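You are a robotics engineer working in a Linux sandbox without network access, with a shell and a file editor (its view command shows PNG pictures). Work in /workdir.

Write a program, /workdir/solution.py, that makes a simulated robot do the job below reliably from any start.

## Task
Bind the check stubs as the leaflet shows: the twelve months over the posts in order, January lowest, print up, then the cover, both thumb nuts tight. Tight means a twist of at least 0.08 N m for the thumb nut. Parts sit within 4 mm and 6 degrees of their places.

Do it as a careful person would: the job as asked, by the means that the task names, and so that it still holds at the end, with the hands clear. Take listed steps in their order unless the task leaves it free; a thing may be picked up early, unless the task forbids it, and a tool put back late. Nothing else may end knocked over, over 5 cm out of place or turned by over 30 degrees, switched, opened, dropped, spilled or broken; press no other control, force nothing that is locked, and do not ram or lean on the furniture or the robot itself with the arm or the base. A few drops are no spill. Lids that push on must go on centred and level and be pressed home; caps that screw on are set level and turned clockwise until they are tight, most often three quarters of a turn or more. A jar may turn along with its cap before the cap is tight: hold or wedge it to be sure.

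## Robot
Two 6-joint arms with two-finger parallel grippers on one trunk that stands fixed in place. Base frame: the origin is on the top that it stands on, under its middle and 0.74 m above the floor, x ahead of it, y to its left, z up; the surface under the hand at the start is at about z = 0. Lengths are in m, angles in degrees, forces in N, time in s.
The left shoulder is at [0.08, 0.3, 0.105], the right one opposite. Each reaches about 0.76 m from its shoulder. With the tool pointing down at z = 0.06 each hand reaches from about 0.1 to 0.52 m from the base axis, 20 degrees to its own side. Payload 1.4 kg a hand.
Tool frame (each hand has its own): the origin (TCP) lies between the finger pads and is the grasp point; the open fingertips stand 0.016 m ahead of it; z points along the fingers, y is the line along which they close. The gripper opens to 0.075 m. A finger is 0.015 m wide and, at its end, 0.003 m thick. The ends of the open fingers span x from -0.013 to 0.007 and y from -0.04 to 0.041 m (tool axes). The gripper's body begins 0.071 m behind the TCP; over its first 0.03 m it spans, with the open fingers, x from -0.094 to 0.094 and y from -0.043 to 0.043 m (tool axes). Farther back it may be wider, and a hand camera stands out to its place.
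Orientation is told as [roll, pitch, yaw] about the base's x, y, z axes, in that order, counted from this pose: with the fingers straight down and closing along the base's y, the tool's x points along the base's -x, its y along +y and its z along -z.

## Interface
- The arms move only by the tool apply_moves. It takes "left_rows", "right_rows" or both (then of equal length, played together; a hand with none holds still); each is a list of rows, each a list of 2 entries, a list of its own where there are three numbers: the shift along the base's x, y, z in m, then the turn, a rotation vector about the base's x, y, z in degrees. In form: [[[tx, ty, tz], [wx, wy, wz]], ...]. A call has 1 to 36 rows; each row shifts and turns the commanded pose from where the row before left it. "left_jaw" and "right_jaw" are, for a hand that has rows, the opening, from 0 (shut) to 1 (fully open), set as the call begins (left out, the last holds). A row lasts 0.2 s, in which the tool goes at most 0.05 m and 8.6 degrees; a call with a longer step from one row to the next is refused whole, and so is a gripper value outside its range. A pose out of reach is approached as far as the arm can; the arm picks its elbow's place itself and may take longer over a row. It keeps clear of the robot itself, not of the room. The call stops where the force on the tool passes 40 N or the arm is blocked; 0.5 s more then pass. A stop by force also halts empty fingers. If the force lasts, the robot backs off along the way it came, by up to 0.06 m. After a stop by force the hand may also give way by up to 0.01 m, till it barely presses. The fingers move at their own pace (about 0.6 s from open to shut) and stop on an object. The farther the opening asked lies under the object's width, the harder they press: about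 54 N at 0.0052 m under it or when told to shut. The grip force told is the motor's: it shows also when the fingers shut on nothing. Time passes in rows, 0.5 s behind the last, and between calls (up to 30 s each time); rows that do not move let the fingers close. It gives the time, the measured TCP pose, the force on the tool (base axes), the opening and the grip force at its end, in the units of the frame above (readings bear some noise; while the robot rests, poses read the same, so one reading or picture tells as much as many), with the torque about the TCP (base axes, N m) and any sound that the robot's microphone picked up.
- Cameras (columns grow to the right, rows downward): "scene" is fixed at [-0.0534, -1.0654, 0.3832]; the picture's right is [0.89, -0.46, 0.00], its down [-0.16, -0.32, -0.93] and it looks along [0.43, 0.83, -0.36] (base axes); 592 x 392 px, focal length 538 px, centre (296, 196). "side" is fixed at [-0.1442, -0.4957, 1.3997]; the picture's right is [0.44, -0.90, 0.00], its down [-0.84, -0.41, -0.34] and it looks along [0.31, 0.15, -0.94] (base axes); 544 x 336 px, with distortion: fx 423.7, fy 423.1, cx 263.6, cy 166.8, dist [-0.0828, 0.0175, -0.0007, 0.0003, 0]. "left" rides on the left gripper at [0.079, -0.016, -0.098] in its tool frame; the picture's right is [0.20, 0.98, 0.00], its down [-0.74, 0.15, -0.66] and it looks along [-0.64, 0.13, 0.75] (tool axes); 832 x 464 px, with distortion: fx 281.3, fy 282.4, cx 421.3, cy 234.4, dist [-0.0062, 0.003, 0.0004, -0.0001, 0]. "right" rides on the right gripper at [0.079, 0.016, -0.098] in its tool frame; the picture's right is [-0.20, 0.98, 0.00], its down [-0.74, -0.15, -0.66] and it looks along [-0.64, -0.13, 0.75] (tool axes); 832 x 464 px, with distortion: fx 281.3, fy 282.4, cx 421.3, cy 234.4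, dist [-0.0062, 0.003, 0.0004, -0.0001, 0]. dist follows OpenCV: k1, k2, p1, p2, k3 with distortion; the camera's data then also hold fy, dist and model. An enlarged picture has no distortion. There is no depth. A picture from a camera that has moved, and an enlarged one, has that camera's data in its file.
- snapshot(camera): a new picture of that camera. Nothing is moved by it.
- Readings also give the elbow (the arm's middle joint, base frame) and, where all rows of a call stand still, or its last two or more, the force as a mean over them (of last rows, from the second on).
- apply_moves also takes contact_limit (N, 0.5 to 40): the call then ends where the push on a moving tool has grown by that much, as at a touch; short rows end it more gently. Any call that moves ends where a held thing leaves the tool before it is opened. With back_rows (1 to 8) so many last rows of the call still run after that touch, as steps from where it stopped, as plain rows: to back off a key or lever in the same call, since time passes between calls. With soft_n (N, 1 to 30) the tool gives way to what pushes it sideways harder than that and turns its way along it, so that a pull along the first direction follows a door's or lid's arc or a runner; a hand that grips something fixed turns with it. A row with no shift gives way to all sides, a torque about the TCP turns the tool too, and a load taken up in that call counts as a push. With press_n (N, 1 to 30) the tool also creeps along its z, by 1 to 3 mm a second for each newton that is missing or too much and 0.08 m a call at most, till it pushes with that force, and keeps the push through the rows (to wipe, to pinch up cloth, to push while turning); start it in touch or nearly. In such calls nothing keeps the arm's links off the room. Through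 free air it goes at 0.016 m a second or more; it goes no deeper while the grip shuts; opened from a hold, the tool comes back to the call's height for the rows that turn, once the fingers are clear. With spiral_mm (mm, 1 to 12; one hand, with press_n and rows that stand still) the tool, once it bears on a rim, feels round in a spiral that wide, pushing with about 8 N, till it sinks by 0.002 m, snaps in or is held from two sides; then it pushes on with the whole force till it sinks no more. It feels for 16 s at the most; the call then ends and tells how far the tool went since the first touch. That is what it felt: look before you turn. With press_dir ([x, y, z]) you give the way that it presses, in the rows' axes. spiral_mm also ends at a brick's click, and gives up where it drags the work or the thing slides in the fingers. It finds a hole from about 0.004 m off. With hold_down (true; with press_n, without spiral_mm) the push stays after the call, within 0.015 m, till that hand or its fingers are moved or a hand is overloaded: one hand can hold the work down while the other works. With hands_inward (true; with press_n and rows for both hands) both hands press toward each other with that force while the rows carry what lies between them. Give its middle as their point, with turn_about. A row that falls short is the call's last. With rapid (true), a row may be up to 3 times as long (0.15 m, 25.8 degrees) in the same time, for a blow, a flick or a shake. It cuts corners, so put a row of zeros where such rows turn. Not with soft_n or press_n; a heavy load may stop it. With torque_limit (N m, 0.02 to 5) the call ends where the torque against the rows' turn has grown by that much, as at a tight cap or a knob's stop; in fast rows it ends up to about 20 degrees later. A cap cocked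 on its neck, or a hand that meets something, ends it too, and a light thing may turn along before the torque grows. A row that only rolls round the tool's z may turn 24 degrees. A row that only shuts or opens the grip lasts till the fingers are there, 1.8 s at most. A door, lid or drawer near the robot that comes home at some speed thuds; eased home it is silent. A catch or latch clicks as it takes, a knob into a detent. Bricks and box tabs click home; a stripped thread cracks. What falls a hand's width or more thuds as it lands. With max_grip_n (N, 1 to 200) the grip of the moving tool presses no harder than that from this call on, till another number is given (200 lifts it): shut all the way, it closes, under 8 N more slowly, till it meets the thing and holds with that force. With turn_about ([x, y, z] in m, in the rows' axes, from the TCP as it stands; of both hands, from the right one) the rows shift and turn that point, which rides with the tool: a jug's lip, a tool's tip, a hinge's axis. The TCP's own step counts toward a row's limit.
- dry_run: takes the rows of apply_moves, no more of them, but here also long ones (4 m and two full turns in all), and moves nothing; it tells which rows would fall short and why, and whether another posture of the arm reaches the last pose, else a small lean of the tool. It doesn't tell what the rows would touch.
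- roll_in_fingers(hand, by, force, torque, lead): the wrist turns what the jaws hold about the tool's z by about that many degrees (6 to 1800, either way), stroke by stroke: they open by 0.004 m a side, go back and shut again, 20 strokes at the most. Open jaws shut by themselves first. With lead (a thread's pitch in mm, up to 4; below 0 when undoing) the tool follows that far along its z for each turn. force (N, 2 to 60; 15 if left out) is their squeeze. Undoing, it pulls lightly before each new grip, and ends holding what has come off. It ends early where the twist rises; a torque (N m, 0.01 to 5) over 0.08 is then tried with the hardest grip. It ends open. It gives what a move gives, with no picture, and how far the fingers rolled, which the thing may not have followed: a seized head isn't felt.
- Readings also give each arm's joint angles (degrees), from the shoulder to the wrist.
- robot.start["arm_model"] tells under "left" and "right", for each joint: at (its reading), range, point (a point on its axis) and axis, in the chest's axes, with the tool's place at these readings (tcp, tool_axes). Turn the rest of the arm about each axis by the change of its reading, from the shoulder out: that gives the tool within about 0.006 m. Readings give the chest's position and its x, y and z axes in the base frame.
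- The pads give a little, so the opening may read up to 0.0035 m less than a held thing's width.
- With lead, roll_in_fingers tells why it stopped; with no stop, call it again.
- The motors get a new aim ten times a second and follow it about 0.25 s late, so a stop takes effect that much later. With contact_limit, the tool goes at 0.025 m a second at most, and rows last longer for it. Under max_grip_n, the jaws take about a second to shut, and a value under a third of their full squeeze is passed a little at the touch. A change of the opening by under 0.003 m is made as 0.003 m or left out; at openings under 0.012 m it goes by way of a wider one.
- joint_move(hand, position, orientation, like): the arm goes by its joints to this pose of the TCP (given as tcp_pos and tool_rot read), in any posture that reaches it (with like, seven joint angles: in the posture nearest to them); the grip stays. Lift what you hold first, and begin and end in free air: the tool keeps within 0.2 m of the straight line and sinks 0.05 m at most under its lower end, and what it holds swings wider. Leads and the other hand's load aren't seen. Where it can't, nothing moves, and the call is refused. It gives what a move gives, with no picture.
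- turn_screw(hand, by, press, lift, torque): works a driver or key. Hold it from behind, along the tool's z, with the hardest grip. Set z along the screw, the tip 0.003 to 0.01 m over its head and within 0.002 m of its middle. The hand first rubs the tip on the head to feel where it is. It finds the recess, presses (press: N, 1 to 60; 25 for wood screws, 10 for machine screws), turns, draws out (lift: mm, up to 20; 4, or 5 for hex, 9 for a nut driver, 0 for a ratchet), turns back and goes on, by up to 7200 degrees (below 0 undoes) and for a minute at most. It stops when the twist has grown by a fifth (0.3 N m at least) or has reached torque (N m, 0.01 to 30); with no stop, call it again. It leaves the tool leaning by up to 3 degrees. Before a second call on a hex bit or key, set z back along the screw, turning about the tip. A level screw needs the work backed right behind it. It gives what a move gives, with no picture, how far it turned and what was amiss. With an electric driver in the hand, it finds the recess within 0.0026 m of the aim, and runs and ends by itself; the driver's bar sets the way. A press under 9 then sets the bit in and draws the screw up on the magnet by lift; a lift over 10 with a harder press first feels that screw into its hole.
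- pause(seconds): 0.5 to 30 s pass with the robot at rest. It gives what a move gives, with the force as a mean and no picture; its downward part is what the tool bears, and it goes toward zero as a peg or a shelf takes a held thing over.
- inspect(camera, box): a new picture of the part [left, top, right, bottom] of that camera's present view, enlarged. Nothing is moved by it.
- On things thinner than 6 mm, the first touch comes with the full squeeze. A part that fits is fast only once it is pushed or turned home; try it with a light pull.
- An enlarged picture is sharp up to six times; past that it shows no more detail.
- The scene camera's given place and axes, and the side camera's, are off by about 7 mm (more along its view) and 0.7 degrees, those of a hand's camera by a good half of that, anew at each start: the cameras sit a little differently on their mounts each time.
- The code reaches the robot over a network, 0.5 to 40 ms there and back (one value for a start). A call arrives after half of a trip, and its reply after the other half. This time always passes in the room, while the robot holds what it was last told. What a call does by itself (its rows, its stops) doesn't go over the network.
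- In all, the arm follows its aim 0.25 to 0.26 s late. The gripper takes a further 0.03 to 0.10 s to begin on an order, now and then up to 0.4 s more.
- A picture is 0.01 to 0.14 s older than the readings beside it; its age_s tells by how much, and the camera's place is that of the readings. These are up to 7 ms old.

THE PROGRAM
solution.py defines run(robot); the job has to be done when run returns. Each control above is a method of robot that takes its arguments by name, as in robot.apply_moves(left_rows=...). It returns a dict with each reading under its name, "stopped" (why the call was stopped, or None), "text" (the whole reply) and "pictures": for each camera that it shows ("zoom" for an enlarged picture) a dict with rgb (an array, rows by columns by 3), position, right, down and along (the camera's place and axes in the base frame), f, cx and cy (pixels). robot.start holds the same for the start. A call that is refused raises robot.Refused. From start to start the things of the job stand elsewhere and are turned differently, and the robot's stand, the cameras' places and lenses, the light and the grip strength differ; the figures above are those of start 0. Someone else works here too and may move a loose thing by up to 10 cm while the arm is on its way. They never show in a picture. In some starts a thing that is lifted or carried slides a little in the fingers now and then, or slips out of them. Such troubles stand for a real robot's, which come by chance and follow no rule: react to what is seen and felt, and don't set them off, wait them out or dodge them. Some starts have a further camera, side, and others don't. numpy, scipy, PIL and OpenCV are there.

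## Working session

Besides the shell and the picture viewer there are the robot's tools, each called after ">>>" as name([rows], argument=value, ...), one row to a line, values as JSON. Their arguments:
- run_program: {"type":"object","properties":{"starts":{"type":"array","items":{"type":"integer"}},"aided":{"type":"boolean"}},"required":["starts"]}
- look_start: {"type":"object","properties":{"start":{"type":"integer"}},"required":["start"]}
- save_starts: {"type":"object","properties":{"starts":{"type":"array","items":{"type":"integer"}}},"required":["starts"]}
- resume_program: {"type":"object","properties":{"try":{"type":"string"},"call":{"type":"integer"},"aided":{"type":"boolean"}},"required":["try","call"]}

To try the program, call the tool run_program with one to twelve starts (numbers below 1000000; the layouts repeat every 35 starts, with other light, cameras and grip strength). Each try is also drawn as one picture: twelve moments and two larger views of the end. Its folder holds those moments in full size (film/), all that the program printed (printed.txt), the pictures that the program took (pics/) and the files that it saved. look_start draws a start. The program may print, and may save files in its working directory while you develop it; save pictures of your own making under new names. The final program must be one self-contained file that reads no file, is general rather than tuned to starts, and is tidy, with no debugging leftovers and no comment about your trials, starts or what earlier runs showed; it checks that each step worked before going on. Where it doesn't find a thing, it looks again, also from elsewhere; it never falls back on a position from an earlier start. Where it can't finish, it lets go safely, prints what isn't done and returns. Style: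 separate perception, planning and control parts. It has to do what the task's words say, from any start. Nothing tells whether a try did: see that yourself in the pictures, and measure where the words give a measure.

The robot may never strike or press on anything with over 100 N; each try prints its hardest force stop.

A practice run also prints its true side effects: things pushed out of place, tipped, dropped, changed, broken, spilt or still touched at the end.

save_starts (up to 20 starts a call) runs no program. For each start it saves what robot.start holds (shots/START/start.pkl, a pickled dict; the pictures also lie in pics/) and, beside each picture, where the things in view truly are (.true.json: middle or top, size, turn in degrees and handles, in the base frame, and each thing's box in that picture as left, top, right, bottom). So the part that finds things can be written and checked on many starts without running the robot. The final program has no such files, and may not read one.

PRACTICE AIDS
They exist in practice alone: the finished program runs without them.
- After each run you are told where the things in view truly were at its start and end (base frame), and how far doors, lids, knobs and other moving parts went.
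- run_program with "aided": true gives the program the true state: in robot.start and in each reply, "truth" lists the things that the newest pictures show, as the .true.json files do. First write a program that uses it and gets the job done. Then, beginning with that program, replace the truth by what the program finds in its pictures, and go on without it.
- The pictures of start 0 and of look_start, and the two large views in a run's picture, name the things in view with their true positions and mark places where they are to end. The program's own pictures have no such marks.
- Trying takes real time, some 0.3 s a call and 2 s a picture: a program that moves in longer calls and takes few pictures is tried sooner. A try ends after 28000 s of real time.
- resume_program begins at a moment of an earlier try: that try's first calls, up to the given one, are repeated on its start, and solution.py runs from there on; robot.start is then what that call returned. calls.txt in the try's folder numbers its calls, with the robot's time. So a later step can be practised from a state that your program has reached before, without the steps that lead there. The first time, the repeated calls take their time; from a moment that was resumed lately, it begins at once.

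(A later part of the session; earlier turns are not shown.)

```bash
cd /workdir; cat src/52_obstacles.py src/54_viewpoints.py src/56_plans.py src/57_leaf_plans.py src/58_nut_plans.py
```

```text
PARKED = (-25, -10, 75, 80, 0, 0)
PART_ROUNDING = 1.5 * MM


def capsule(start, end, radius):
    return Box(pose(start, facing(end - start)), (0, 0, 0), (0, 0, norm(end - start)), radius)


def leaning_board(foot, half_width):
    return Box(foot @ pose(turn=rotation(Y * LEAFLET_LEAN)), (0, -half_width, 0), (0.2, half_width, LEAFLET_HEIGHT), 5 * MM)


def robot_boxes(models, hand):
    """The mast, the arms' feet, and the other arm where it is parked."""
    boxes = [capsule(Z * 0, Z * 0.06, 57 * MM), capsule(Z * 0.09, np.array([-0.1, 0.0, 0.7]), 40 * MM)]
    for other, model in models.items():
        foot = pose(model.linkage.foot)
        boxes += [Box(foot, (-0.02, -0.02, 0), (0.02, 0.02, 0.105), 22 * MM), Box(foot, (-0.036, -0.102, 0), (0.036, 0.102, 0.01))]
        if other != hand:
            chain, tool = model.skeleton(posture(other, PARKED))
            boxes += [capsule(start, end, 45 * MM) for start, end in zip(chain, chain[1:])]
            boxes += [capsule(chain[0], chain[0] + Z * 0.02, 62 * MM), Box(tool, (-0.1, -0.06, -0.19), (0.11, 0.06, 0.02))]
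    return boxes


def keep_out_boxes(models):
    """The room round the mast and the arms' feet that the robot keeps its hands out of."""
    boxes = [capsule(Z * 0, Z * 0.045, 56 * MM), capsule(Z * 0.09, np.array([-0.2, 0.0, 0.7]), 36 * MM)]
    for foot in (model.linkage.foot for model in models.values()):
        boxes += [capsule(foot - X * 0.004, foot + (-0.004, 0, 0.096), 68 * MM),
                  capsule(foot + (0, -0.077, 0.028), foot + (0, 0.077, 0.028), 47 * MM)]
    return boxes


def ground_boxes(scene):
    table = Box(np.eye(4), (-1, -2, -0.1), (2, 2, 0))
    return [table] if scene.mat is None else [table, Box(scene.mat, MAT_SIZE * [-0.5, -0.5, -1], MAT_SIZE * [0.5, 0.5, 0])]


def file_boxes(scene):
    """The posts and the stack; while the file is lost, all the room to which it may have been moved."""
    if FILE not in scene.things:
        return [Box(scene.last_seen[FILE], (-0.17, -0.14, 0), (0.17, 0.14, POST_HEIGHT + NUT_SIZE[2]))]
    file, half = scene.things[FILE], COVER_SIZE * [0.5, 0.5, 0]
    posts = [Box(file, post, post + Z * (POST_HEIGHT - POST_RADIUS), POST_RADIUS + PART_ROUNDING) for post in HOLES]
    return posts + [Box(file, -half, half + Z * stack_height(scene.stack))]


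def thing_boxes(scene, without=()):
    """All that stands on the table; until the file is first found, all the room in which something might."""
    if FILE not in scene.things and FILE not in scene.last_seen:
        return [Box(np.eye(4), (0.22, -2, 0), (2, 2, MAT_TOP + BASE_SIZE[2] + POST_HEIGHT + 15 * MM)),
                Box(np.eye(4), (-1, -2, 0), (2, 2, CLOTH_HEIGHT)), leaning_board(pose((0.44, 0, 0)), 2)]
    boxes = [Box(frame, *bounds_of(name), PART_ROUNDING) for name, frame in scene.bodies().items() if name not in without]
    boxes += file_boxes(scene) + [leaning_board(scene.leaflet, LEAFLET_WIDTH / 2 + 10 * MM)]
    for frame, size in scene.cloths:
        for inset, height in ((8 * MM, 0.4 * CLOTH_HEIGHT), (35 * MM, CLOTH_HEIGHT)):
            boxes.append(Box(frame, np.r_[inset - size / 2, 0], np.r_[size / 2 - inset, height]))
    return boxes


def router_for(scene, hand, opening, without=()):
    """A router for an arm, with what it holds; the other arm is taken to be parked."""
    models, load = scene.belief.models, np.zeros((0, 4))
    if scene.held and scene.held.name not in without:
        load = carry_spheres(models[hand].mount @ scene.held.frame, spheres_of(scene.held.name))
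    boxes = robot_boxes(models, hand) + ground_boxes(scene) + thing_boxes(scene, without)
    return Router(models[hand], boxes, keep_out_boxes(models), hand_spheres(hand, opening), load)
class Viewpoints:
    """Postures from which a hand's camera looks down on the table."""
    AREA = np.stack(np.meshgrid(np.arange(0.04, 0.53, 0.04), np.arange(-0.66, 0.67, 0.04), [0.015]), -1).reshape(-1, 3)

    def __init__(self, model, picture):
        self.model, self.lens = model, View(picture)
        hide_gripper(self.lens, inverse(model.mount), FULL_OPENING)
        self.room = cv2.distanceTransform(np.pad(1 - self.lens.hidden, 1), cv2.DIST_L2, 3)[1:-1, 1:-1]
        low, high = np.radians([[-100, -40, 30, 0, -55, -110], [100, 60, 140, 84, 55, 110]])
        postures = np.random.default_rng(0).uniform(low, high, (12000, 6))
        cameras = model.forward(postures) @ model.mount
        self.postures = postures[(cameras[:, 2, 2] < -0.35) & (cameras[:, 2, 3] > 0.12) & (cameras[:, 0, 3] > 0.0)]

    def quality(self, postures, points, radius):
        """How well each posture shows a thing of that radius at each point, from 0 to 1."""
        cameras = self.model.forward(postures) @ self.model.mount
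        rays = points - cameras[:, None, :3, 3]
        local, distance = rays @ cameras[:, :3, :3], np.linalg.norm(rays, axis=-1)
        pixels = np.clip(self.lens.project(local), 0, [self.lens.width - 1, self.lens.height - 1]).astype(int)
        whole = self.room[pixels[..., 1], pixels[..., 0]] * local[..., 2] > radius * self.lens.focal[0]
        steep = -rays[..., 2] / distance
        return whole * np.clip(5 * steep - 2.8, 0, 1) * np.clip((READING_RANGE - distance) / 0.12, 0, 1)

    def count_shown(self, tools, points, held):
        """For each tool pose, how many of the points the camera shows past the fingers and the part that they hold."""
        low, high = bounds_of(held.name)
        lens = self.lens.without([carry(held.frame, box_corners(low - 3 * MM, high + 3 * MM))])
        return np.array([lens.shows(lens.project(carry(inverse(tool @ self.model.mount), points)), 10).sum() for tool in tools])

    def clear(self, router):
        return self.postures[router.gaps(self.postures) > router.TRAVEL_GAP]

    def sweep(self, router, count, radius=55 * MM):
        """Postures that together show the work area; each shows most of what the earlier ones left out."""
        postures = self.clear(router)[:1500]
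        quality, wanted = self.quality(postures, self.AREA, radius), np.ones(len(self.AREA))
        for _ in range(count):
            best = (quality @ wanted).argmax()
            wanted *= 1 - 0.85 * quality[best]
            quality[best] = 0
            yield postures[best]

    def close_to(self, router, point, radius, tried=()):
        """A posture that shows a point from nearby, away from the camera places tried, and how well it does."""
        postures = self.clear(router)
        places = (self.model.forward(postures) @ self.model.mount)[:, :3, 3]
        worth = self.quality(postures, point[None], radius)[:, 0] / np.maximum(np.linalg.norm(places - point, axis=1), 0.2)
        for place in tried:
            worth *= np.minimum(np.linalg.norm(places - place, axis=1) / 0.12, 1)
        return postures[worth.argmax()], worth.max()
APPROACH = 45 * MM
HOVER, ENTRY = 8 * MM, 9 * MM


@dataclass
class Grip:
    """How a hand is to take a part: the tool's pose in the part's frame, and the opening to come with."""
    hand: str
    tool: np.ndarray
    opening: float


@dataclass
class Move:
    """A grip, and the pose to let the part go at; without a pose it goes to the file. A slid part is not lifted."""
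    cost: float = math.inf
    grip: Grip = None
    spot: np.ndarray = None
    slid: bool = False


def leaning_tool(about, lean):
    """The tool pointing down, leant about its closing line and then turned about the upright."""
    return rotation(Z * about) @ rotation(Y * lean) @ TOOL_DOWN


def grip_pose(turn, depth, along=0.0):
    """The tool's pose with that turn, the fingertips `depth` below the part's top and `along` its x."""
    lowest = (FINGER_TIP * [1, 0, 1] @ turn[2]).min()
    return pose(X * along - turn[:, 2] * [1, 1, 0] * 12 * MM - Z * (depth + lowest), turn)


def varied_best(costs, tools, count=6):
    """Indices of a few cheap tool poses that differ from each other."""
    costs, chosen = costs.copy(), []
    while len(chosen) < count and np.isfinite(costs.min()):
        chosen.append(costs.argmin())
        costs[np.linalg.norm(tools - tools[chosen[-1]], axis=(1, 2)) < 0.3] = np.inf
    return np.array(chosen, int)


class Planner:
    """Chooses how to take a part so that it can be brought to the file, at once or after setting it down.

    A planner for a kind of part adds `grips` (tool poses and how much each is disliked) and their `delivery` costs.
    """
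    SIDE_ROOMS = (6.5 * MM, 3.5 * MM)
    DETOUR, DEAD_END = 3.0, 50.0
    REACH_OF_STACK = 0.3

    def __init__(self, scene):
        self.scene = scene
        self.failed = []

    def picking(self, hand, name, frames, tools):
        """For a part at each of the frames and each tool pose: the cost of taking it so, and the opening."""
        tools = frames[:, None] @ tools
        costs, openings = np.full(tools.shape[:2], np.inf), np.zeros(tools.shape[:2])
        for rank, room in enumerate(self.SIDE_ROOMS):
            opening, wanted = size_of(name)[1] + 2 * room, np.isinf(costs)
            router = router_for(self.scene, hand, opening, [name])
            costs[wanted], openings[wanted] = router.strain(tools[wanted]) + 0.7 * rank, opening
            wanted &= np.isfinite(costs)
            costs[wanted] += router.strain(raised(APPROACH) @ tools[wanted], 3 * MM) / 2
        return costs, openings

    def taking(self, hand, name):
        """The cost of each grip where the part lies, and the openings."""
        frame, (tools, dislikes) = self.scene.things[name], self.grips(name)
        (costs,), (openings,) = self.picking(hand, name, frame[None], tools)
        return costs + dislikes + self.distrust(hand, frame @ tools), openings

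    def distrust(self, hand, tools):
        """What tool poses cost for being like those of grips that have failed."""
        return sum(1.5 * np.exp(-np.linalg.norm((tools - tool) * [1, 1, 1, 8], axis=(1, 2)) / 0.4)
                   for failed_hand, tool in self.failed if failed_hand == hand)

    def ease(self, name):
        return min(self.taking(hand, name)[0].min() for hand in HANDS)

    def without(self, names):
        """A planner for the table without these parts."""
        planner = copy.copy(self)
        planner.scene = copy.copy(self.scene)
        planner.scene.things = {name: frame for name, frame in self.scene.things.items() if name not in names}
        return planner

    def at_turn_of(self, name):
        """A planner for the time when all the leaves before this part are on the posts."""
        stack = list(itertools.takewhile(lambda leaf: leaf != name, LEAVES))
        later = self.without(set(stack) - set(self.scene.stack))
        later.scene.stack = stack
        return later

    def direct(self, name):
        """The best way to take a part straight to the file."""
        tools, best = self.grips(name)[0], Move()
        for hand in HANDS:
            costs, openings = self.taking(hand, name)
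            costs += self.delivery(hand, name)
            if costs.min() < best.cost:
                best = Move(costs.min(), Grip(hand, tools[costs.argmin()], openings[costs.argmin()]))
        return best

    def detour(self, name):
        """The best way to take a part now to a place from which it can go to the file when its turn comes."""
        tools, best = self.grips(name)[0], Move()
        spots = self.spots(name)
        onward = self.at_turn_of(name).onward(name, spots)
        for hand in HANDS:
            costs, openings = self.taking(hand, name)
            chosen = varied_best(costs, tools)
            totals = self.picking(hand, name, spots, tools[chosen])[0] + costs[chosen] + onward[:, None] + self.DETOUR
            if totals.min(initial=np.inf) < best.cost:
                spot, index = np.unravel_index(totals.argmin(), totals.shape)
                best = Move(totals.min(), Grip(hand, tools[chosen[index]], openings[chosen[index]]), spots[spot])
        return best

    def onward(self, name, spots):
        """The cost of getting a part that is let go at each of these poses to the file."""
        rests = np.array([self.rest(name, spot) for spot in spots]).reshape(-1, 4, 4)
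        (tools, dislikes), onward = self.grips(name), self.DEAD_END + 10 * (1 - rests[:, 2, 2])
        for hand in HANDS:
            costs = self.delivery(hand, name) + dislikes
            chosen = varied_best(costs, tools)
            totals = self.picking(hand, name, rests, tools[chosen])[0] + costs[chosen]
            onward = np.minimum(onward, totals.min(1, initial=np.inf))
        return onward + np.linalg.norm(spots[:, :2, 3] - self.scene.things[FILE][:2, 3], axis=1)

    def plan(self, name):
        direct = self.direct(name)
        return direct if direct.cost < self.DETOUR + 1 else min(direct, self.detour(name), key=lambda move: move.cost)

    def precaution(self, name):
        """A move that takes a part away while it can be, if the growing stack would wall it in; else None."""
        if math.dist(self.scene.things[name][:2, 3], self.scene.things[FILE][:2, 3]) > self.REACH_OF_STACK:
            return None
        later = self.at_turn_of(name).ease(name)
        if later > self.DETOUR and self.ease(name) < later - 0.5:
            move = self.detour(name)
            return move if move.cost < self.DEAD_END else None
        return None

    def hindrances(self, name):
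        """The loose parts that keep the fingers from this one, the worst first."""
        apart = {other: math.dist(self.scene.things[other][:3, 3], self.scene.things[name][:3, 3])
                 for other in self.scene.loose_parts() if other != name}
        near = [other for other in apart if apart[other] < COVER_SIZE[0] + 10 * MM]
        if np.isinf(self.without(near).ease(name)):
            return []
        return sorted(near, key=lambda other: (self.without([other]).ease(name), apart[other]))

    def way_out(self, hand, name, tool):
        """The best pose to set a part down at that is held with this tool pose, and from how high it has to drop."""
        spots = self.spots(name)
        onward = self.at_turn_of(name).onward(name, spots)
        for drop in (0.0, 5 * MM, 12 * MM):
            costs = self.picking(hand, name, raised(drop) @ spots, tool[None])[0][:, 0] + onward
            if np.isfinite(costs.min(initial=np.inf)):
                return spots[costs.argmin()], drop
        return None, None

    def spots(self, name, count=400):
        """Level poses for a part, on the mat or before it, with room around."""
        scene, reach = self.scene, MAT_SIZE[:2] / 2 - 30 * MM
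        drawn = np.random.default_rng(2).uniform([-reach[0] - 0.12, -reach[1], -math.pi], [*reach, math.pi], (4000, 3))
        spots = np.array([scene.mat @ flat_pose(x, y, size_of(name)[2], yaw) for x, y, yaw in drawn])
        spheres = spheres_of(name)
        boxes = thing_boxes(scene, [name]) + robot_boxes(scene.belief.models, None)
        gaps = clearance(boxes, centres_at(spots, spheres), spheres[:, 3])
        free = []
        for spot in spots[(gaps > 12 * MM) & (spots[:, 0, 3] > 0.1)]:
            ground = scene.ground_under(name, spot)
            if ground is not None and len(free) < count:
                free.append(raised(ground - MAT_TOP) @ spot)
        return np.array(free).reshape(-1, 4, 4)

    def rest(self, name, spot):
        """Where a part that is let go at a pose comes to lie."""
        return spot
class LeafPlanner(Planner):
    LEANS = np.array([np.eye(4)] + [pose(turn=rotation(axis * 4 * DEG)) for axis in (X, -X, Y, -Y)])
    TOUCHES = np.array([grip_pose(leaning_tool(about * DEG, lean * DEG), 0.0, along * MM)
                        for about in range(0, 360, 15) for lean in (-20, 0) for along in (-20, 0, 20)])
    SLIDES = np.array([pose(rotation(Z * about * DEG) @ X * length * MM) for about in range(0, 360, 15) for length in (40, 70, 100)])
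    SLIDING = 4.0

    @staticmethod
    @functools.cache
    def grips(name):
        """Grips across a leaf's width. A lean towards the camera shows a post best."""
        tools, dislikes = [], []
        for about, lean, along, spare in itertools.product((0, 180), range(-35, 31, 5), range(-42, 43, 14), (2, 4)):
            tools.append(grip_pose(leaning_tool(about * DEG, lean * DEG), size_of(name)[2] - spare * MM, along * MM))
            dislikes.append(abs(lean + 20) / 40 + (along / 30) ** 2 + (spare - 2) / 2)
        return np.array(tools), np.array(dislikes)

    def delivery(self, hand, name):
        return self.threading(hand, name, self.grips(name)[0])[0]

    def plan(self, name):
        move = super().plan(name)
        return move if move.cost < self.SLIDING + 0.5 else min(move, self.slide(name), key=lambda move: move.cost)

    def slide(self, name):
        """The best way to slide a leaf, under the shut fingertips, to a place where it is easier to take."""
        frame, best = self.scene.things[name], Move()
        spots = self.slide_spots(name)
        onward = self.onward(name, spots) + self.SLIDING
        for hand in HANDS:
            router, tools = router_for(self.scene, hand, 0.0, [name]), frame @ self.TOUCHES
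            costs = router.strain(tools) + router.strain(raised(APPROACH) @ tools, 3 * MM) / 2 + self.distrust(hand, tools)
            costs += np.linalg.norm(self.TOUCHES[:, :2, 3], axis=1) / (30 * MM)
            chosen = varied_best(costs, self.TOUCHES)
            totals = sum(router.strain((frame + share * (spots - frame))[:, None] @ self.TOUCHES[chosen], 3 * MM) / 2
                         for share in (0.5, 1.0)) + costs[chosen] + onward[:, None]
            if totals.min(initial=np.inf) < best.cost:
                spot, index = np.unravel_index(totals.argmin(), totals.shape)
                best = Move(totals.min(), Grip(hand, self.TOUCHES[chosen[index]], 0.0), spots[spot], slid=True)
        return best

    def slide_spots(self, name):
        """Poses that a leaf can be slid to without meeting anything; the mat's edge is in its way from the table."""
        frame, scene = self.scene.things[name], self.scene
        boxes = thing_boxes(scene, [name]) + robot_boxes(scene.belief.models, None)
        boxes += ground_boxes(scene)[1:] if scene.ground_under(name, frame) == 0 else []
        spots = self.SLIDES @ frame
        gaps = [clearance(boxes, centres_at(frame + share * (spots - frame), LEAF_SPHERES), LEAF_SPHERES[:, 3])
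                for share in np.linspace(0, 1, 6)]
        return spots[np.min(gaps[1:], 0) > np.minimum(gaps[0], 6 * MM)]

    def over_posts(self, name, height):
        """A leaf's pose with its underside that high over the posts' tips."""
        return self.scene.things[FILE] @ raised(POST_HEIGHT + size_of(name)[2] + height)

    def threading(self, hand, name, tools):
        """For each tool pose in the leaf's frame: the cost, the leaf's lean, and the lowest height that it can go to."""
        router = router_for(self.scene, hand, size_of(name)[1] + 2 * self.SIDE_ROOMS[0], [name])
        entry = sum(router.strain(self.over_posts(name, height) @ self.LEANS[:, None] @ tools) / 2
                    for height in (HOVER, -ENTRY)) + 1.5 * (np.arange(len(self.LEANS)) > 0)[:, None]
        costs, leans, lowest = entry.min(0), self.LEANS[entry.argmin(0)], np.full(len(tools), -ENTRY)
        seat = stack_height(self.scene.stack) - POST_HEIGHT + 2 * MM
        going = np.isfinite(costs)
        for height in np.linspace(-ENTRY, seat, math.ceil(abs(seat + ENTRY) / (6 * MM)) + 1)[1:]:
            going[going] = np.isfinite(router.strain(self.over_posts(name, height) @ tools[going], 2 * MM))
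            lowest[going] = height
        lowest = np.maximum(lowest, seat)
        return costs + np.maximum(lowest - seat - 55 * MM, 0) / (20 * MM), leans, lowest
@dataclass
class Stroke:
    """A clockwise turn of a nut on its post: the tool's first pose in the frame of the seat, and the angle."""
    cost: float
    hand: str
    tool: np.ndarray
    angle: float


class NutPlanner(Planner):
    SPIN = 15 * DEG
    OVERHEAD = THREAD_LENGTH + 14 * MM
    SPINS = np.array([flat_pose(0, 0, 0, -angle) for angle in np.arange(0, 2 * math.pi - 1e-6, SPIN)])
    SCREWING_LEANS = np.arange(-35, 21, 5) * DEG
    OTHER_LEANS = np.array([30, 50, 60, 90, 145, 155, -50, -60, -90, -145, -155]) * DEG

    def __init__(self, scene):
        super().__init__(scene)
        self.screwing = np.array([grip_pose(leaning_tool(0, lean), NUT_SIZE[2] - 3 * MM) for lean in self.SCREWING_LEANS])
        others = np.array([NUT_MIDDLE @ pose(turn=leaning_tool(0, lean)) @ raised(-12 * MM) for lean in self.OTHER_LEANS])
        self.tools = (self.SPINS @ np.concatenate([self.screwing, others])[:, None]).reshape(-1, 4, 4)
        self.dislikes = np.r_[np.abs(self.SCREWING_LEANS + 10 * DEG) / (30 * DEG), np.ones(len(others))]

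    def grips(self, name):
        """Grips across a nut's knurl, from all sides."""
        return self.tools, np.repeat(self.dislikes, len(self.SPINS))

    def delivery(self, hand, name):
        costs = [stroke.cost for stroke in self.strokes(hand, name, self.screwing)]
        return np.repeat(costs + [np.inf] * len(self.OTHER_LEANS), len(self.SPINS))

    def strokes(self, hand, name, tools):
        """For each tool pose in the nut's frame, the best stroke with it."""
        router = router_for(self.scene, hand, NUT_SIZE[1] + 2 * self.SIDE_ROOMS[0], [name])
        spun = self.SPINS[:, None] @ tools
        strain = sum(router.strain(self.scene.seat(name) @ raised(height) @ spun, 0.0) / 2 for height in (NUT_HOME, self.OVERHEAD))
        lengths = (12, 10, 8, 6, 4, 2)
        costs = np.array([sum(np.roll(strain, -k, 0) for k in range(steps + 1)) / (steps + 1) + 6 / steps - 0.5
                          for steps in lengths])
        best = zip(*np.unravel_index(costs.reshape(-1, len(tools)).argmin(0), costs.shape[:2]), itertools.count())
        return [Stroke(costs[length, first, index], hand, spun[first, index], lengths[length] * self.SPIN)
                for length, first, index in best]

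    def best_stroke(self, name):
        """The best stroke of either hand for a nut that sits on its post."""
        options = [(stroke.cost + dislike, stroke) for hand in HANDS
                   for stroke, dislike in zip(self.strokes(hand, name, self.screwing), self.dislikes)]
        return min(options, key=lambda option: option[0])[1]

    def spots(self, name, count=400):
        """A nut may also be let go on its rim: it then falls upright or, if tipped farther, onto its side."""
        spots = []
        for spot, tip, spin in zip(super().spots(name, count), itertools.cycle((0, 0, 0, 25, 110)), itertools.cycle(self.SPINS)):
            frame = NUT_MIDDLE @ pose(turn=rotation(X * tip * DEG)) @ spin @ inverse(NUT_MIDDLE)
            spots.append(raised((nut_height(frame) - NUT_SIZE[2]) / 2) @ spot @ frame)
        return np.array(spots).reshape(-1, 4, 4)

    def rest(self, name, spot):
        return fallen_flat(spot)
```

```bash
cd /workdir; cat src/63_courier.py src/64_binder.py src/66_fastener.py src/80_job.py
```

```text
class Courier:
    """Brings parts to the file. For each kind of part there is one that adds `search`, `confirm` and `deliver`."""

    def __init__(self, worker, planner):
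        self.worker, self.scene, self.planner = worker, worker.scene, planner

    def carry_out(self, name, move):
        trace("MOVE", name, move.cost, move.grip.hand, move.grip.tool[:3, 2], move.grip.tool[:3, 3] / MM, move.grip.opening, move.spot is not None and move.spot[:3, 3], "SLID" * move.slid)
        self.planner.failed.append((move.grip.hand, self.scene.things[name] @ move.grip.tool))
        self.worker.approach(name, move.grip)
        self.confirm(name, widely=True)
        if move.slid:
            return self.worker.slide(name, move.grip, move.spot)
        self.worker.pick(name, move.grip, self.confirm)
        self.worker.look()
        if move.spot is None:
            self.deliver(name)
        else:
            self.worker.set_down(move.spot @ move.grip.tool, self.planner.rest(name, move.spot))
        self.planner.failed.pop()

    def put_aside(self, name):
        """Sets the held part down on a free spot."""
        self.worker.look(strict=False)
        spot, drop = self.planner.way_out(self.worker.arm.hand, name, self.worker.tool_for(np.eye(4)))
        if spot is None:
            raise Setback(f"no place found to set {name} down")
        self.worker.set_down(self.worker.tool_for(raised(drop) @ spot), self.planner.rest(name, spot))

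    def sight_file(self):
        """Looks for the file or its top leaf, a little farther off if need be; the file counts as lost if neither is seen."""
        for times in (8, 0):
            if self.worker.look()[1] & set(self.scene.filed()):
                return
            self.scene.jostle(times)
        self.scene.lose_file()
        raise Setback("the file is not where it was")
class Binder(Courier):
    """Puts the leaves over the posts."""
    STANDOFFS = np.array(list(itertools.product((0, -40, 40), (0, -30, -45, -60, 72), (4, 25)))) * MM

    def __init__(self, worker):
        super().__init__(worker, LeafPlanner(worker.scene))

    def search(self, name):
        """Looks for a leaf on the table and, as it may have dropped over the posts, on the stack."""
        for _ in itertools.chain(self.worker.look_back(name, 2), self.worker.sweep(9)):
            look = self.worker.picture()
            if self.seated(look, name):
                return
            if name in self.scene.observe(look, self.scene.discover(look)):
                return
        raise Setback(f"{name} was not found")

    def confirm(self, name, widely=False):
        """Makes sure that a leaf lies where it is thought to, and that its print names no other."""
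        was = self.scene.things[name]
        look, seen = self.worker.look(widely)
        if name not in seen or read_leaf(look.view, self.scene.belief.expect(look.hand, look.q, name)[0]) not in (name, None):
            self.scene.lose(name, was)
            raise Setback(f"{name} is not where it was")
        step = difference(was, self.scene.things[name])
        if norm(step[:3]) > 8 * MM or norm(step[3:]) > 5 * DEG:
            raise Setback(f"{name} has moved")

    def way_down(self, name):
        """With the leaf as it now lies in the fingers: its lean over the posts and the lowest height to go to."""
        grip = self.worker.tool_for(np.eye(4))
        (cost,), (lean,), (lowest,) = self.planner.threading(self.worker.arm.hand, name, grip[None])
        if np.isinf(cost):
            raise Setback(f"{name} cannot be brought over the posts as it is held")
        return lean, lowest

    def deliver(self, name):
        worker, arm = self.worker, self.worker.arm
        self.sight_posts(name)
        for _ in range(3):
            if self.enter(name):
                break
        else:
            raise Setback(f"{name} did not go over the posts")
        entry = arm.tool
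        try:
            worker.ease_to(worker.tool_for(self.planner.over_posts(name, self.lowest)))
            trace("released at", (inverse(self.scene.seat(name)) @ worker.held_pose())[:3, 3] / MM)
            worker.let_go(LeafPlanner.SIDE_ROOMS[0])
        finally:
            self.scene.jostle()
            arm.line(entry)
        look = worker.picture()
        arm.line(raised(HOVER + ENTRY) @ entry)
        self.check_seat(name, look)

    def sight_posts(self, name):
        """Holds the leaf near the posts, where the camera sees most of them."""
        worker, scene, lean = self.worker, self.scene, self.way_down(name)[0]
        tools = np.array([worker.tool_for(self.planner.over_posts(name, HOVER) @ pose(aside) @ lean) for aside in self.STANDOFFS])
        heights = np.linspace(POST_HEIGHT, max(stack_height(scene.stack), POST_HEIGHT / 2), 3)
        posts = carry(scene.things[FILE], np.array([post + Z * height for post in HOLES for height in heights]))
        costs = worker.router().strain(tools, 3 * MM) + np.linalg.norm(self.STANDOFFS * [1, 1, 2], axis=1) / (40 * MM)
        costs = np.minimum(costs, 99) - worker.viewpoints[worker.arm.hand].count_shown(tools, posts, scene.held) * (costs < 99)
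        worker.travel(worker.arm.model.joints(tools[costs.argmin()]))
        self.sight_file()

    def enter(self, name):
        """Brings the leaf's holes over the posts' tips and a little way down; tells whether both went in."""
        def tool_at(height):
            return worker.tool_for(self.planner.over_posts(name, height) @ lean)

        worker, arm, lean = self.worker, self.worker.arm, self.way_down(name)[0]
        arm.line(tool_at(HOVER))
        arm.settle(tool_at(HOVER), 1.5 * MM, 2)
        worker.look()
        lean, self.lowest = self.way_down(name)
        arm.line(tool_at(3 * MM))
        arm.settle(tool_at(3 * MM), 0.8 * MM, 4)
        trace("over the tips", difference(self.planner.over_posts(name, 3 * MM) @ lean, worker.held_pose()) / MMDEG)
        worker.ease_to(tool_at(-ENTRY))
        self.scene.track_held(worker.picture())
        holes = carry(inverse(self.scene.things[FILE]) @ worker.held_pose(), HOLES - Z * size_of(name)[2])
        trace("holes", (holes - HOLES - Z * POST_HEIGHT) / MM)
        if holes[:, 2].max() < POST_HEIGHT - 4 * MM:
            return True
        self.scene.jostle(2)
        arm.line(raised(POST_HEIGHT + HOVER - holes[:, 2].min()) @ arm.tool)
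        return False

    def seated(self, look, name):
        """Whether a picture shows the leaf lying on the stack; if so, it counts as bound."""
        fit = self.scene.find_on_posts(look, name)
        miss = fit and difference(self.scene.seat(name), self.scene.camera(look) @ fit.frame)
        if not fit or norm(miss[:3]) > 4 * MM or norm(miss[3:]) > 4 * DEG:
            return False
        self.scene.put_on_stack(look, name, fit)
        return True

    def check_seat(self, name, first):
        """Makes sure that the leaf has gone down onto the stack."""
        seat = self.scene.seat(name)
        later = (self.worker.picture() for _ in self.worker.look_around(seat[:3, 3], 65 * MM, 3))
        if not any(self.seated(look, name) for look in itertools.chain([first], later)):
            self.scene.lose(name, seat)
            raise Setback(f"{name} is not seen on the stack")
class Fastener(Courier):
    """Sets the nuts on the posts and screws them tight."""
    ROOM = 6 * MM
    TWIST = 0.16
    UNSIGHTED = np.r_[np.full(3, 1.2 * MM), np.full(3, 0.05 * DEG)]
    TURNED = np.r_[np.full(3, 0.6 * MM), 0.5 * DEG, 0.5 * DEG, 0.0]

    def __init__(self, worker):
        super().__init__(worker, NutPlanner(worker.scene))

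    # ---- finding

    def examine(self, spots):
        """Looks closely at these spots until no nut is missing."""
        for spot in spots:
            missing = [name for name in NUTS if name not in self.scene.things]
            if not missing:
                return
            for _ in self.worker.look_around(spot, 25 * MM, 3):
                self.worker.look(discover=True)
                if self.scene.discover_nut(self.worker.picture(spot, Worker.CLOSE_UP), missing[0], spot):
                    break

    def search(self, name):
        """Looks for a nut: on its post if it was there last, then round where it was, then all over the table."""
        if name in self.scene.last_seen and self.scene.post_through(self.scene.last_seen[name]):
            self.examine([nut_middle(self.scene.seat(name) @ raised(NUT_ON))])
        for postures in (self.worker.look_back(name, 3), self.worker.sweep(7)):
            if name not in self.scene.things:
                looks = [self.worker.look(discover=True)[0] for _ in postures]
                self.examine(self.scene.nut_spots(looks) if looks else [])
        if name not in self.scene.things:
            raise Setback(f"{name} was not found")

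    def confirm(self, name, widely=False):
        """Makes sure that a nut lies where it is thought to."""
        if widely:
            self.worker.look(discover=True)
        was = self.scene.things[name]
        self.scene.belief.loosen([name], self.TURNED)
        look = self.worker.close_up(was)
        if self.scene.follow(look, name):
            return
        if not self.scene.discover_nut(look, name, nut_middle(was)):
            self.scene.lose(name)
        raise Setback(f"{name} is not where it was")

    # ---- setting a nut on its post

    def stroke_as_held(self, name):
        (stroke,) = self.planner.strokes(self.worker.arm.hand, name, self.worker.tool_for(np.eye(4))[None])
        if np.isinf(stroke.cost):
            raise Setback(f"{name} cannot be set on its post as it is held")
        return stroke

    def deliver(self, name):
        worker, arm = self.worker, self.worker.arm
        for _ in range(3):
            stroke = self.stroke_as_held(name)
            spin, angle = stroke.tool @ inverse(worker.tool_for(np.eye(4))), min(stroke.angle, 90 * DEG)
            self.sight_tip(name, spin, angle)
            overhead = arm.tool[2, 3]
            try:
                if self.sink(name, spin):
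                    arm.swing(self.axis(worker.held_pose()), angle)
                    self.scene.put_on_post(*worker.let_go(self.ROOM))
                    return
            finally:
                self.scene.jostle(2)
                arm.rise(overhead)
        raise Setback(f"{name} did not go onto its post")

    def carrying(self, name, spin, height, angle=0.0):
        """The tool's pose that holds the nut that high over its seat, and turned by that angle."""
        return self.worker.tool_for(self.scene.seat(name) @ flat_pose(0, 0, height, -angle) @ spin)

    def sight_tip(self, name, spin, angle):
        """Holds the nut over its post, and measures the post's tip from two sides."""
        worker, scene, tip = self.worker, self.scene, TIPS[name]
        scene.belief.forget(tip)
        for turned in (angle, 0.0):
            worker.travel(worker.arm.model.joints(self.carrying(name, spin, NutPlanner.OVERHEAD, turned)))
            self.sight_file()
            if tip not in scene.things:
                scene.belief.attach(tip, FILE, scene.tip_of_post(name), self.UNSIGHTED)
            look = worker.picture(scene.things[tip][:3, 3], 40 * MM)
            look.view.hide(corners_of(name, scene.held.frame))
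            scene.follow(look, tip)

    def offset(self, name):
        """How far the middle of the held nut's underside is from where it is to end."""
        return carry(self.worker.held_pose(), -Z * NUT_SIZE[2]) - carry(self.scene.seat(name), -Z * NUT_SIZE[2])

    def centre(self, name, spin, aside):
        """Brings the nut just over the tip of its post, or that far aside."""
        height = THREAD_LENGTH + 2 * MM
        for _ in range(8):
            if norm((self.offset(name) - aside - Z * height) * [1, 1, 0.35]) > 0.55 * MM:
                self.worker.arm.line(pose(aside) @ self.carrying(name, spin, height))

    def sink(self, name, spin):
        """Lowers the nut onto the tip, aiming off for where it went before; tells whether it has sunk to the thread."""
        worker, arm, aside = self.worker, self.worker.arm, np.zeros(3)
        arm.line(self.carrying(name, spin, THREAD_LENGTH + 4 * MM))
        for _ in range(3):
            arm.rise(self.carrying(name, spin, THREAD_LENGTH + 4 * MM)[2, 3])
            worker.look()
            self.centre(name, spin, aside)
            trace("centred", self.offset(name) / MM, aside / MM)
            arm.press(5)
            worker.check_hold()
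            self.scene.jostle()
            worker.look()
            off = self.offset(name)
            trace("pressed", off / MM, lean_of(worker.held_pose()) / DEG)
            if norm(off[:2]) > 4 * MM or lean_of(worker.held_pose()) > 8 * DEG:
                return False
            if off[2] < (NUT_ON + THREAD_LENGTH) / 2:
                return True
            aside -= off * [0.5, 0.5, 0]
        return False

    # ---- screwing

    def axis(self, frame):
        """An upright frame in a nut's top, turned as the file is."""
        return pose(frame[:3, 3], self.scene.things[FILE][:3, :3])

    def watch(self, name):
        """Measures a nut on its post anew, and then the cover; gives the gap between the two."""
        for times in (1, 4):
            self.scene.jostle(times)
            self.scene.belief.loosen([name], times * self.TURNED)
            if self.scene.follow(self.worker.close_up(self.scene.things[name]), name):
                self.sight_file()
                return self.scene.nut_gap(self.scene.things[name])
        self.sight_file()
        self.scene.lose(name)
        raise Setback(f"{name} is not seen on its post")

    def screw(self, name):
        """Turns a nut stroke by stroke until it is down and has twice in a row withstood the twist."""
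        def first_pose(height=0.0):
            return raised(height) @ self.axis(self.scene.things[name]) @ stroke.tool

        stroke = self.planner.best_stroke(name)
        if np.isinf(stroke.cost):
            raise Setback(f"no way found to turn {name}")
        trace("stroke", stroke.hand, stroke.tool[:3, 2], stroke.angle / DEG, stroke.cost)
        arm = self.worker.use(stroke.hand)
        arm.set_jaws(NUT_SIZE[0] + 2 * self.ROOM)
        self.worker.travel(arm.model.joints(first_pose(NutPlanner.OVERHEAD - NUT_ON)))
        overhead, gap = arm.tool[2, 3], self.watch(name)
        try:
            self.worker.lower_to(first_pose())
            withstood, unwatched = 0, 0.0
            for count in range(math.ceil((NUT_TURNS + 2) * 2 * math.pi / stroke.angle)):
                arm.settle(first_pose(), 1.2 * MM, 3)
                starting = not unwatched and gap > NUT_ON - 0.7 * MM
                angle, stiff = self.turn(name, stroke.angle, 2.0 * starting)
                withstood, unwatched = stiff * (withstood + 1), unwatched + angle
                if withstood > 1 or unwatched > 1.9 * math.pi:
                    gap, unwatched = self.watch(name), 0.0
                    trace("screwing", count, angle / DEG, withstood, gap / MM, yaw_of(self.scene.things[COVER]) / DEG)
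                    if withstood > 1 and gap < (NUT_ON + NUT_HOME) / 2:
                        return self.scene.tight.append(name)
                if withstood > 3:
                    raise Setback(f"{name} is stuck on its thread")
            raise Setback(f"{name} has not come tight")
        finally:
            arm.rise(overhead)

    def turn(self, name, angle, press):
        """One stroke, and back with open fingers; gives the angle turned and whether the twist ended it."""
        arm, axis = self.worker.arm, self.axis(self.scene.things[name])
        start = arm.tool
        arm.set_jaws(0, Worker.NUT_SQUEEZE)
        try:
            if abs(arm.opening - NUT_SIZE[0] + 1 * MM) > 3 * MM:
                raise Setback(f"the fingers have missed {name}")
            arm.swing(axis, angle, torque_limit=self.TWIST, **pressing(press))
            stiff = "torque" in (arm.reply["stopped"] or "")
        finally:
            arm.set_jaws(NUT_SIZE[0] + 2 * self.ROOM)
        arm.rise(start[2, 3])
        turned = angle / 2 - wrap(yaw_of(arm.tool @ inverse(start)) + angle / 2)
        arm.swing(axis, -turned)
        return turned, stiff
class Job:
    """The steps of the leaflet in their order, each tried again after a setback."""
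    SETBACKS, STEPS = 10, 30

    def __init__(self, robot):
        self.worker = Worker(robot)
        self.scene = self.worker.scene
        self.binder, self.fastener = Binder(self.worker), Fastener(self.worker)

    def courier(self, name):
        return self.fastener if name in NUTS else self.binder

    def undone(self):
        return [name for name in LEAVES + NUTS if name not in self.scene.stack + self.scene.tight]

    def do(self):
        if self.scene.mat is None:
            self.take_stock()
        for name in self.undone():
            self.see_through(name)

    def take_stock(self):
        looks = self.worker.survey()
        with contextlib.suppress(Setback):
            self.fastener.examine(self.scene.nut_spots(looks))

    def see_through(self, name):
        setbacks = []
        for _ in range(self.STEPS):
            trace("CHECKPOINT", self)
            try:
                self.step(name)
            except Setback as setback:
                trace("SETBACK", setback)
                setbacks.append(setback)
                if len(setbacks) == self.SETBACKS:
                    raise
            if name not in self.undone():
                return
        raise Setback(f"no headway is made with {name}")

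    def step(self, name):
        """Does the next thing that brings a part nearer to its place."""
        scene = self.scene
        if FILE not in scene.things:
            self.worker.search_file()
        elif scene.held:
            self.courier(scene.held.name).put_aside(scene.held.name)
        elif name not in scene.things:
            self.courier(name).search(name)
        elif name in scene.on_posts:
            self.fastener.screw(name)
        else:
            part, move = self.next_move(name)
            self.courier(part).carry_out(part, move)

    def next_move(self, name):
        """The part to move next, and how: one that would get walled in, the wanted one, or one that is in its way."""
        for part in self.scene.loose_parts():
            move = part != name and self.courier(part).planner.precaution(part)
            if move:
                return part, move
        move = self.courier(name).planner.plan(name)
        if move.grip:
            return name, move
        for part in self.courier(name).planner.hindrances(name):
            move = self.courier(part).planner.detour(part)
            if move.grip:
                return part, move
        self.scene.lose(name)
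        raise Setback(f"no grip found for {name}")

    def stand_clear(self):
        """Lets go of what is held and parks the arm."""
        for _ in range(3):
            with contextlib.suppress(Setback):
                if self.scene.held:
                    self.courier(self.scene.held.name).put_aside(self.scene.held.name)
                return self.worker.park()


def run(robot):
    job = Job(robot)
    try:
        job.do()
    except Setback as setback:
        print(f"Giving up, as {setback}. Not done: {', '.join(job.undone()).lower()}.")
    job.stand_clear()
```

```bash
cd /workdir; cat dev/t49.py; cat dev/lib.py; cat dev/rl.py; cat dev/devrun.py; cat build.py; ls dev; ls; ls tries | tail -30
```

```text
exec(open('/workdir/dev/rl.py').read())
st=pickle.load(open('/workdir/runs/024_start207/start.pkl','rb'))
out=pickle.load(open(sorted(glob.glob('/workdir/runs/*_start207/shots.pkl'))[-1],'rb')); ims=[]
for pic,q,err,op in out:
    m=ArmModel(st,'right'); m.errors=err; v=View(pic); chain,tool=m.skeleton(q)
    down=(chain[3]-chain[2])/norm(chain[3]-chain[2]); side=np.cross(Z,chain[2]-chain[0]); side/=norm(side); outw=np.cross(side,down)*-1
    if outw@(chain[3]-chain[0])<0: outw=-outw
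    links=np.maximum(0,1-np.abs(LINK_SPHERES[:,:1]-np.arange(4)))@chain
    S=np.vstack([np.c_[links,LINK_SPHERES[:,1]],carry_spheres(tool,np.vstack([BODY_SPHERES[[0,3,12,15,16,17,18]],CAMERA_SPHERES]))])
    loc=carry(inverse(v.told),S[:,:3]); px=v.project(loc); r=S[:,3]/loc[:,2]*v.focal[0]
    im=np.clip((v.rgb/255.)**.55*255,0,255).astype(np.uint8); k=600/im.shape[1]; im=cv2.resize(im,(600,600)); ky=600/v.height
    for p,rr in zip(px,r): cv2.circle(im,(int(p[0]*k),int(p[1]*ky)),int(rr*k),(255,0,0),1)
    for p in v.project(carry(inverse(v.told),np.vstack([chain,tool[:3,3]]+[chain[3]+outw*d*MM for d in (-40,-20,20,40,60,80,100)]))): cv2.circle(im,(int(p[0]*k),int(p[1]*ky)),3,(0,255,0),-1)
    ims.append(im); print(q/DEG,v.rgb.shape)
mont(ims)
import glob,sys,pickle
for _f in sorted(glob.glob('/workdir/src/*.py')): exec(compile(open(_f).read(),_f,'exec'))
MMDEG=np.array([MM]*3+[DEG]*3)
def trace(*a): pass
np.set_printoptions(suppress=True,linewidth=170,precision=4)
def mont(ims,out='/workdir/dev/m.png',cols=2,size=None):
    size=size or ims[0].shape[1::-1]
    T=[cv2.resize(np.clip(i if i.ndim==3 else np.dstack([i]*3),0,255).astype(np.uint8),size,interpolation=cv2.INTER_AREA) for i in ims]
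    while len(T)%cols: T.append(np.zeros_like(T[0]))
    cv2.imwrite(out,np.vstack([np.hstack(T[i:i+cols]) for i in range(0,len(T),cols)])[...,::-1])
exec(open('/workdir/dev/lib.py').read())
def load(run, n):
    L = pickle.load(open('/workdir/runs/%s/look_%04d.pkl' % (run, n), 'rb'))
    p = dict(L['pic']); p['rgb'] = cv2.imdecode(p['rgb'], 1); L['view'] = View(p); L['pic'] = p
    return L
def overlay(view, outline, frame, img=None, colour=(255, 0, 0), scale=1):
    img = cv2.resize(view.rgb.astype(np.uint8), None, fx=scale, fy=scale, interpolation=cv2.INTER_CUBIC) if img is None else img
    for u, v in view.project(carry(frame, outline.points)):
        if abs(u) < 5000 and abs(v) < 5000: cv2.circle(img, (int(((u + .5) * scale - .5) * 8), int(((v + .5) * scale - .5) * 8)), 6, colour, -1, cv2.LINE_AA, 3)
    return img
# appended to development builds only
import pickle, os, sys, traceback, time
MMDEG = np.array([MM] * 3 + [DEG] * 3)
np.set_printoptions(suppress=True, linewidth=200, precision=2)
_D = dict(calls=0, pics=0, job=None, log=open('trace.txt', 'w'), t0=time.time())
def _fmt(a):
    if isinstance(a, (float, np.floating)): return '%.3g' % a
    return str(a).replace('\n', '')
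def trace(*a):
    if a[0] == 'CHECKPOINT':
        job = a[1]; w = job.worker
        pickle.dump(dict(belief=_state(w.belief), scene={k: v for k, v in vars(w.scene).items() if k not in ('belief', 'things', 'held')}, held=w.scene.held and (w.scene.held.name, w.scene.held.frame), hand=w.arm.hand), open('state_%d.pkl' % _D['calls'], 'wb'))
        a = ('CHECKPOINT', 'call', _D['calls'], 'stack', len(w.scene.stack), 'real %d s' % (time.time() - _D['t0']))
    line = ' '.join(map(_fmt, a)); _D['log'].write(line + '\n'); _D['log'].flush()
    if a[0] in ('SETBACK', 'NOTE'): print('call', _D['calls'], line)
def _state(B): return dict(things=dict(B.things), slots=B.slots, covariance=B.covariance, postures=B.postures, models={h: (m.errors, m.mount, m.slack, m.home) for h, m in B.models.items()})
def _load(job, S):
    w = job.worker; B = w.belief; b = S['belief']; B.things.update(b['things']); B.slots, B.covariance, B.postures = b['slots'], b['covariance'], b['postures']
    for h, m in B.models.items(): m.errors, m.mount, m.slack, m.home = b['models'][h]
    vars(w.scene).update(S['scene']); w.arm = w.arms[S['hand']]
    if S.get('held'): w.scene.held = Held(*S['held'])
class Spy:
    def __init__(s, robot): s.r = robot; s.start = robot.start; s.Refused = robot.Refused
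    def __getattr__(s, name):
        def call(**k):
            _D['calls'] += 1; r = getattr(s.r, name)(**k); w = _D['job'].worker
            if name in ('snapshot', 'inspect'):
                p = dict(list(r['pictures'].values())[0]); p['rgb'] = cv2.imencode('.jpg', p['rgb'], [cv2.IMWRITE_JPEG_QUALITY, 98, cv2.IMWRITE_JPEG_SAMPLING_FACTOR, cv2.IMWRITE_JPEG_SAMPLING_FACTOR_444])[1]; held = w.scene.held
                pickle.dump(dict(pic=p, hand=w.arm.hand, q=w.arm.q, opening=w.arm.opening, camera=w.arm.camera, mount=w.arm.model.mount, things=dict(w.scene.things), stack=list(w.scene.stack), held=held and (held.name, held.frame), truth=r.get('truth'), mat=w.scene.mat), open('look_%04d.pkl' % _D['calls'], 'wb'))
                trace('#%d' % _D['calls'], name, *k.values())
            elif name != 'dry_run':
                h = 'left' if 'left_rows' in k or k.get('hand') == 'left' else 'right'
                extra = [l[:200] for l in r.get('text', '').split('\n') if any(x in l for x in ('out of reach', 'sound', 'heard', 'thud', 'crack', 'click'))]
                trace('#%d' % _D['calls'], h[0], name[:5], len(k.get(h + '_rows', [])), {a: b for a, b in k.items() if 'rows' not in a} or '', 'd', np.round(np.sum([x[0] for x in k.get(h + '_rows', [STILL])], 0) / MM, 1), 't', int(r['clock']), np.round(np.array(r[h + '_tcp_pos']) / MM, 1), 'F', r[h + '_wrist_force'], 'T', r[h + '_torque'], 'w %.1f' % (r[h + '_width'] / MM), r[h + '_grasp_force'], ('STOP ' + r['stopped']) if r.get('stopped') else '', extra or '')
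            return r
        return call
def dev_job(robot):
    spy = Spy(robot)
    if RESUME:
        run_, call = RESUME; first = pickle.load(open('/workdir/runs/%s/start.pkl' % run_, 'rb')); spy.start = dict(first, **{k: v for k, v in robot.start.items() if k not in ('pictures', 'arm_model')})
        now = spy.start; spy.start = first; job = _D['job'] = Job(spy)
        for arm in job.worker.arms.values(): arm.note(now if arm.hand + '_tcp_pos' in robot.start else first)
        _load(job, pickle.load(open('/workdir/runs/%s/state_%d.pkl' % (run_, call), 'rb'))); _D['calls'] = call
    else: first = robot.start; job = _D['job'] = Job(spy)
    pickle.dump(first, open('start.pkl', 'wb'))
    return job
def run(robot):
    job = dev_job(robot)
    try: EXPERIMENT(job)
    except Exception: print(traceback.format_exc()[-900:]); trace(traceback.format_exc())
    print('calls', _D['calls'], 'real %d s' % (time.time() - _D['t0']), 'stack', len(job.scene.stack))
def EXPERIMENT(job):
    try: job.do()
    except Setback as e: print('GAVE UP', e, job.undone())
    job.stand_clear()
"""build.py [final | dev [RUN CALL] [experiment.py]]"""
import glob, re, sys
parts = [open(f).read().strip('\n') for f in sorted(glob.glob('/workdir/src/*.py'))]
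text = '\n\n\n'.join(parts) + '\n'
args = sys.argv[1:]
if args[0] == 'final':
    text = ''.join(line for line in text.splitlines(True) if not re.match(r'\s*(if .*: )?trace\(', line))
    assert 'trace(' not in text
else:
    extra = [a for a in args[1:] if a.endswith('.py')]; rest = [a for a in args[1:] if not a.endswith('.py')]
    text += '\nRESUME = %r\n' % ((rest[0], int(rest[1])) if rest else None,) + open('/workdir/dev/devrun.py').read() + ''.join(open(e).read() for e in extra)
compile(text, 'solution.py', 'exec')
open('/workdir/solution.py', 'w').write(text)
print(len(text.splitlines()), 'lines')
__pycache__
a.txt
all.txt
b.txt
ba_006_start48.pkl
belief48.pkl
cams.pkl
ctl.py
devrun.py
draw_layouts.py
e1.py
ed.py
keep.npy
kin.py
lag.py
lay0.png
lay1.png
lay2.png
layouts.py
lib.py
m.png
m1.png
mock.py
mockall.sh
mont.py
obs_006_start48.pkl
rl.py
sc0.png
sc1.png
sc2.png
sd0.png
sd1.png
sd2.png
show.py
t1.py
t10.py
t11.py
t12.py
t13.py
t14.py
t15.py
t16.py
t17.py
t18.py
t19.py
t2.py
t20.py
t21.py
t22.py
t23.py
t24.py
t25.py
t26.py
t27.py
t28.py
t29.py
t3.py
t30.py
t31.py
t32.py
t33.py
t34.py
t35.py
t36.py
t37.py
t38.py
t39.py
t4.py
t40.py
t41.py
t42.py
t43.py
t44.py
t45.py
t46.py
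t47.py
t48.py
t49.py
t5.py
t6.py
t7.py
t8.py
t9.py
tr.sh
v.py
x1.py
x10.py
x2.py
x3.py
x4.py
x5.py
x6.py
x7.py
x8.py
x9.py
xp.py
bak
build.py
dev
pics
runs
shots
solution.py
src
start0ls: cannot access 'tries': No such file or directory
```

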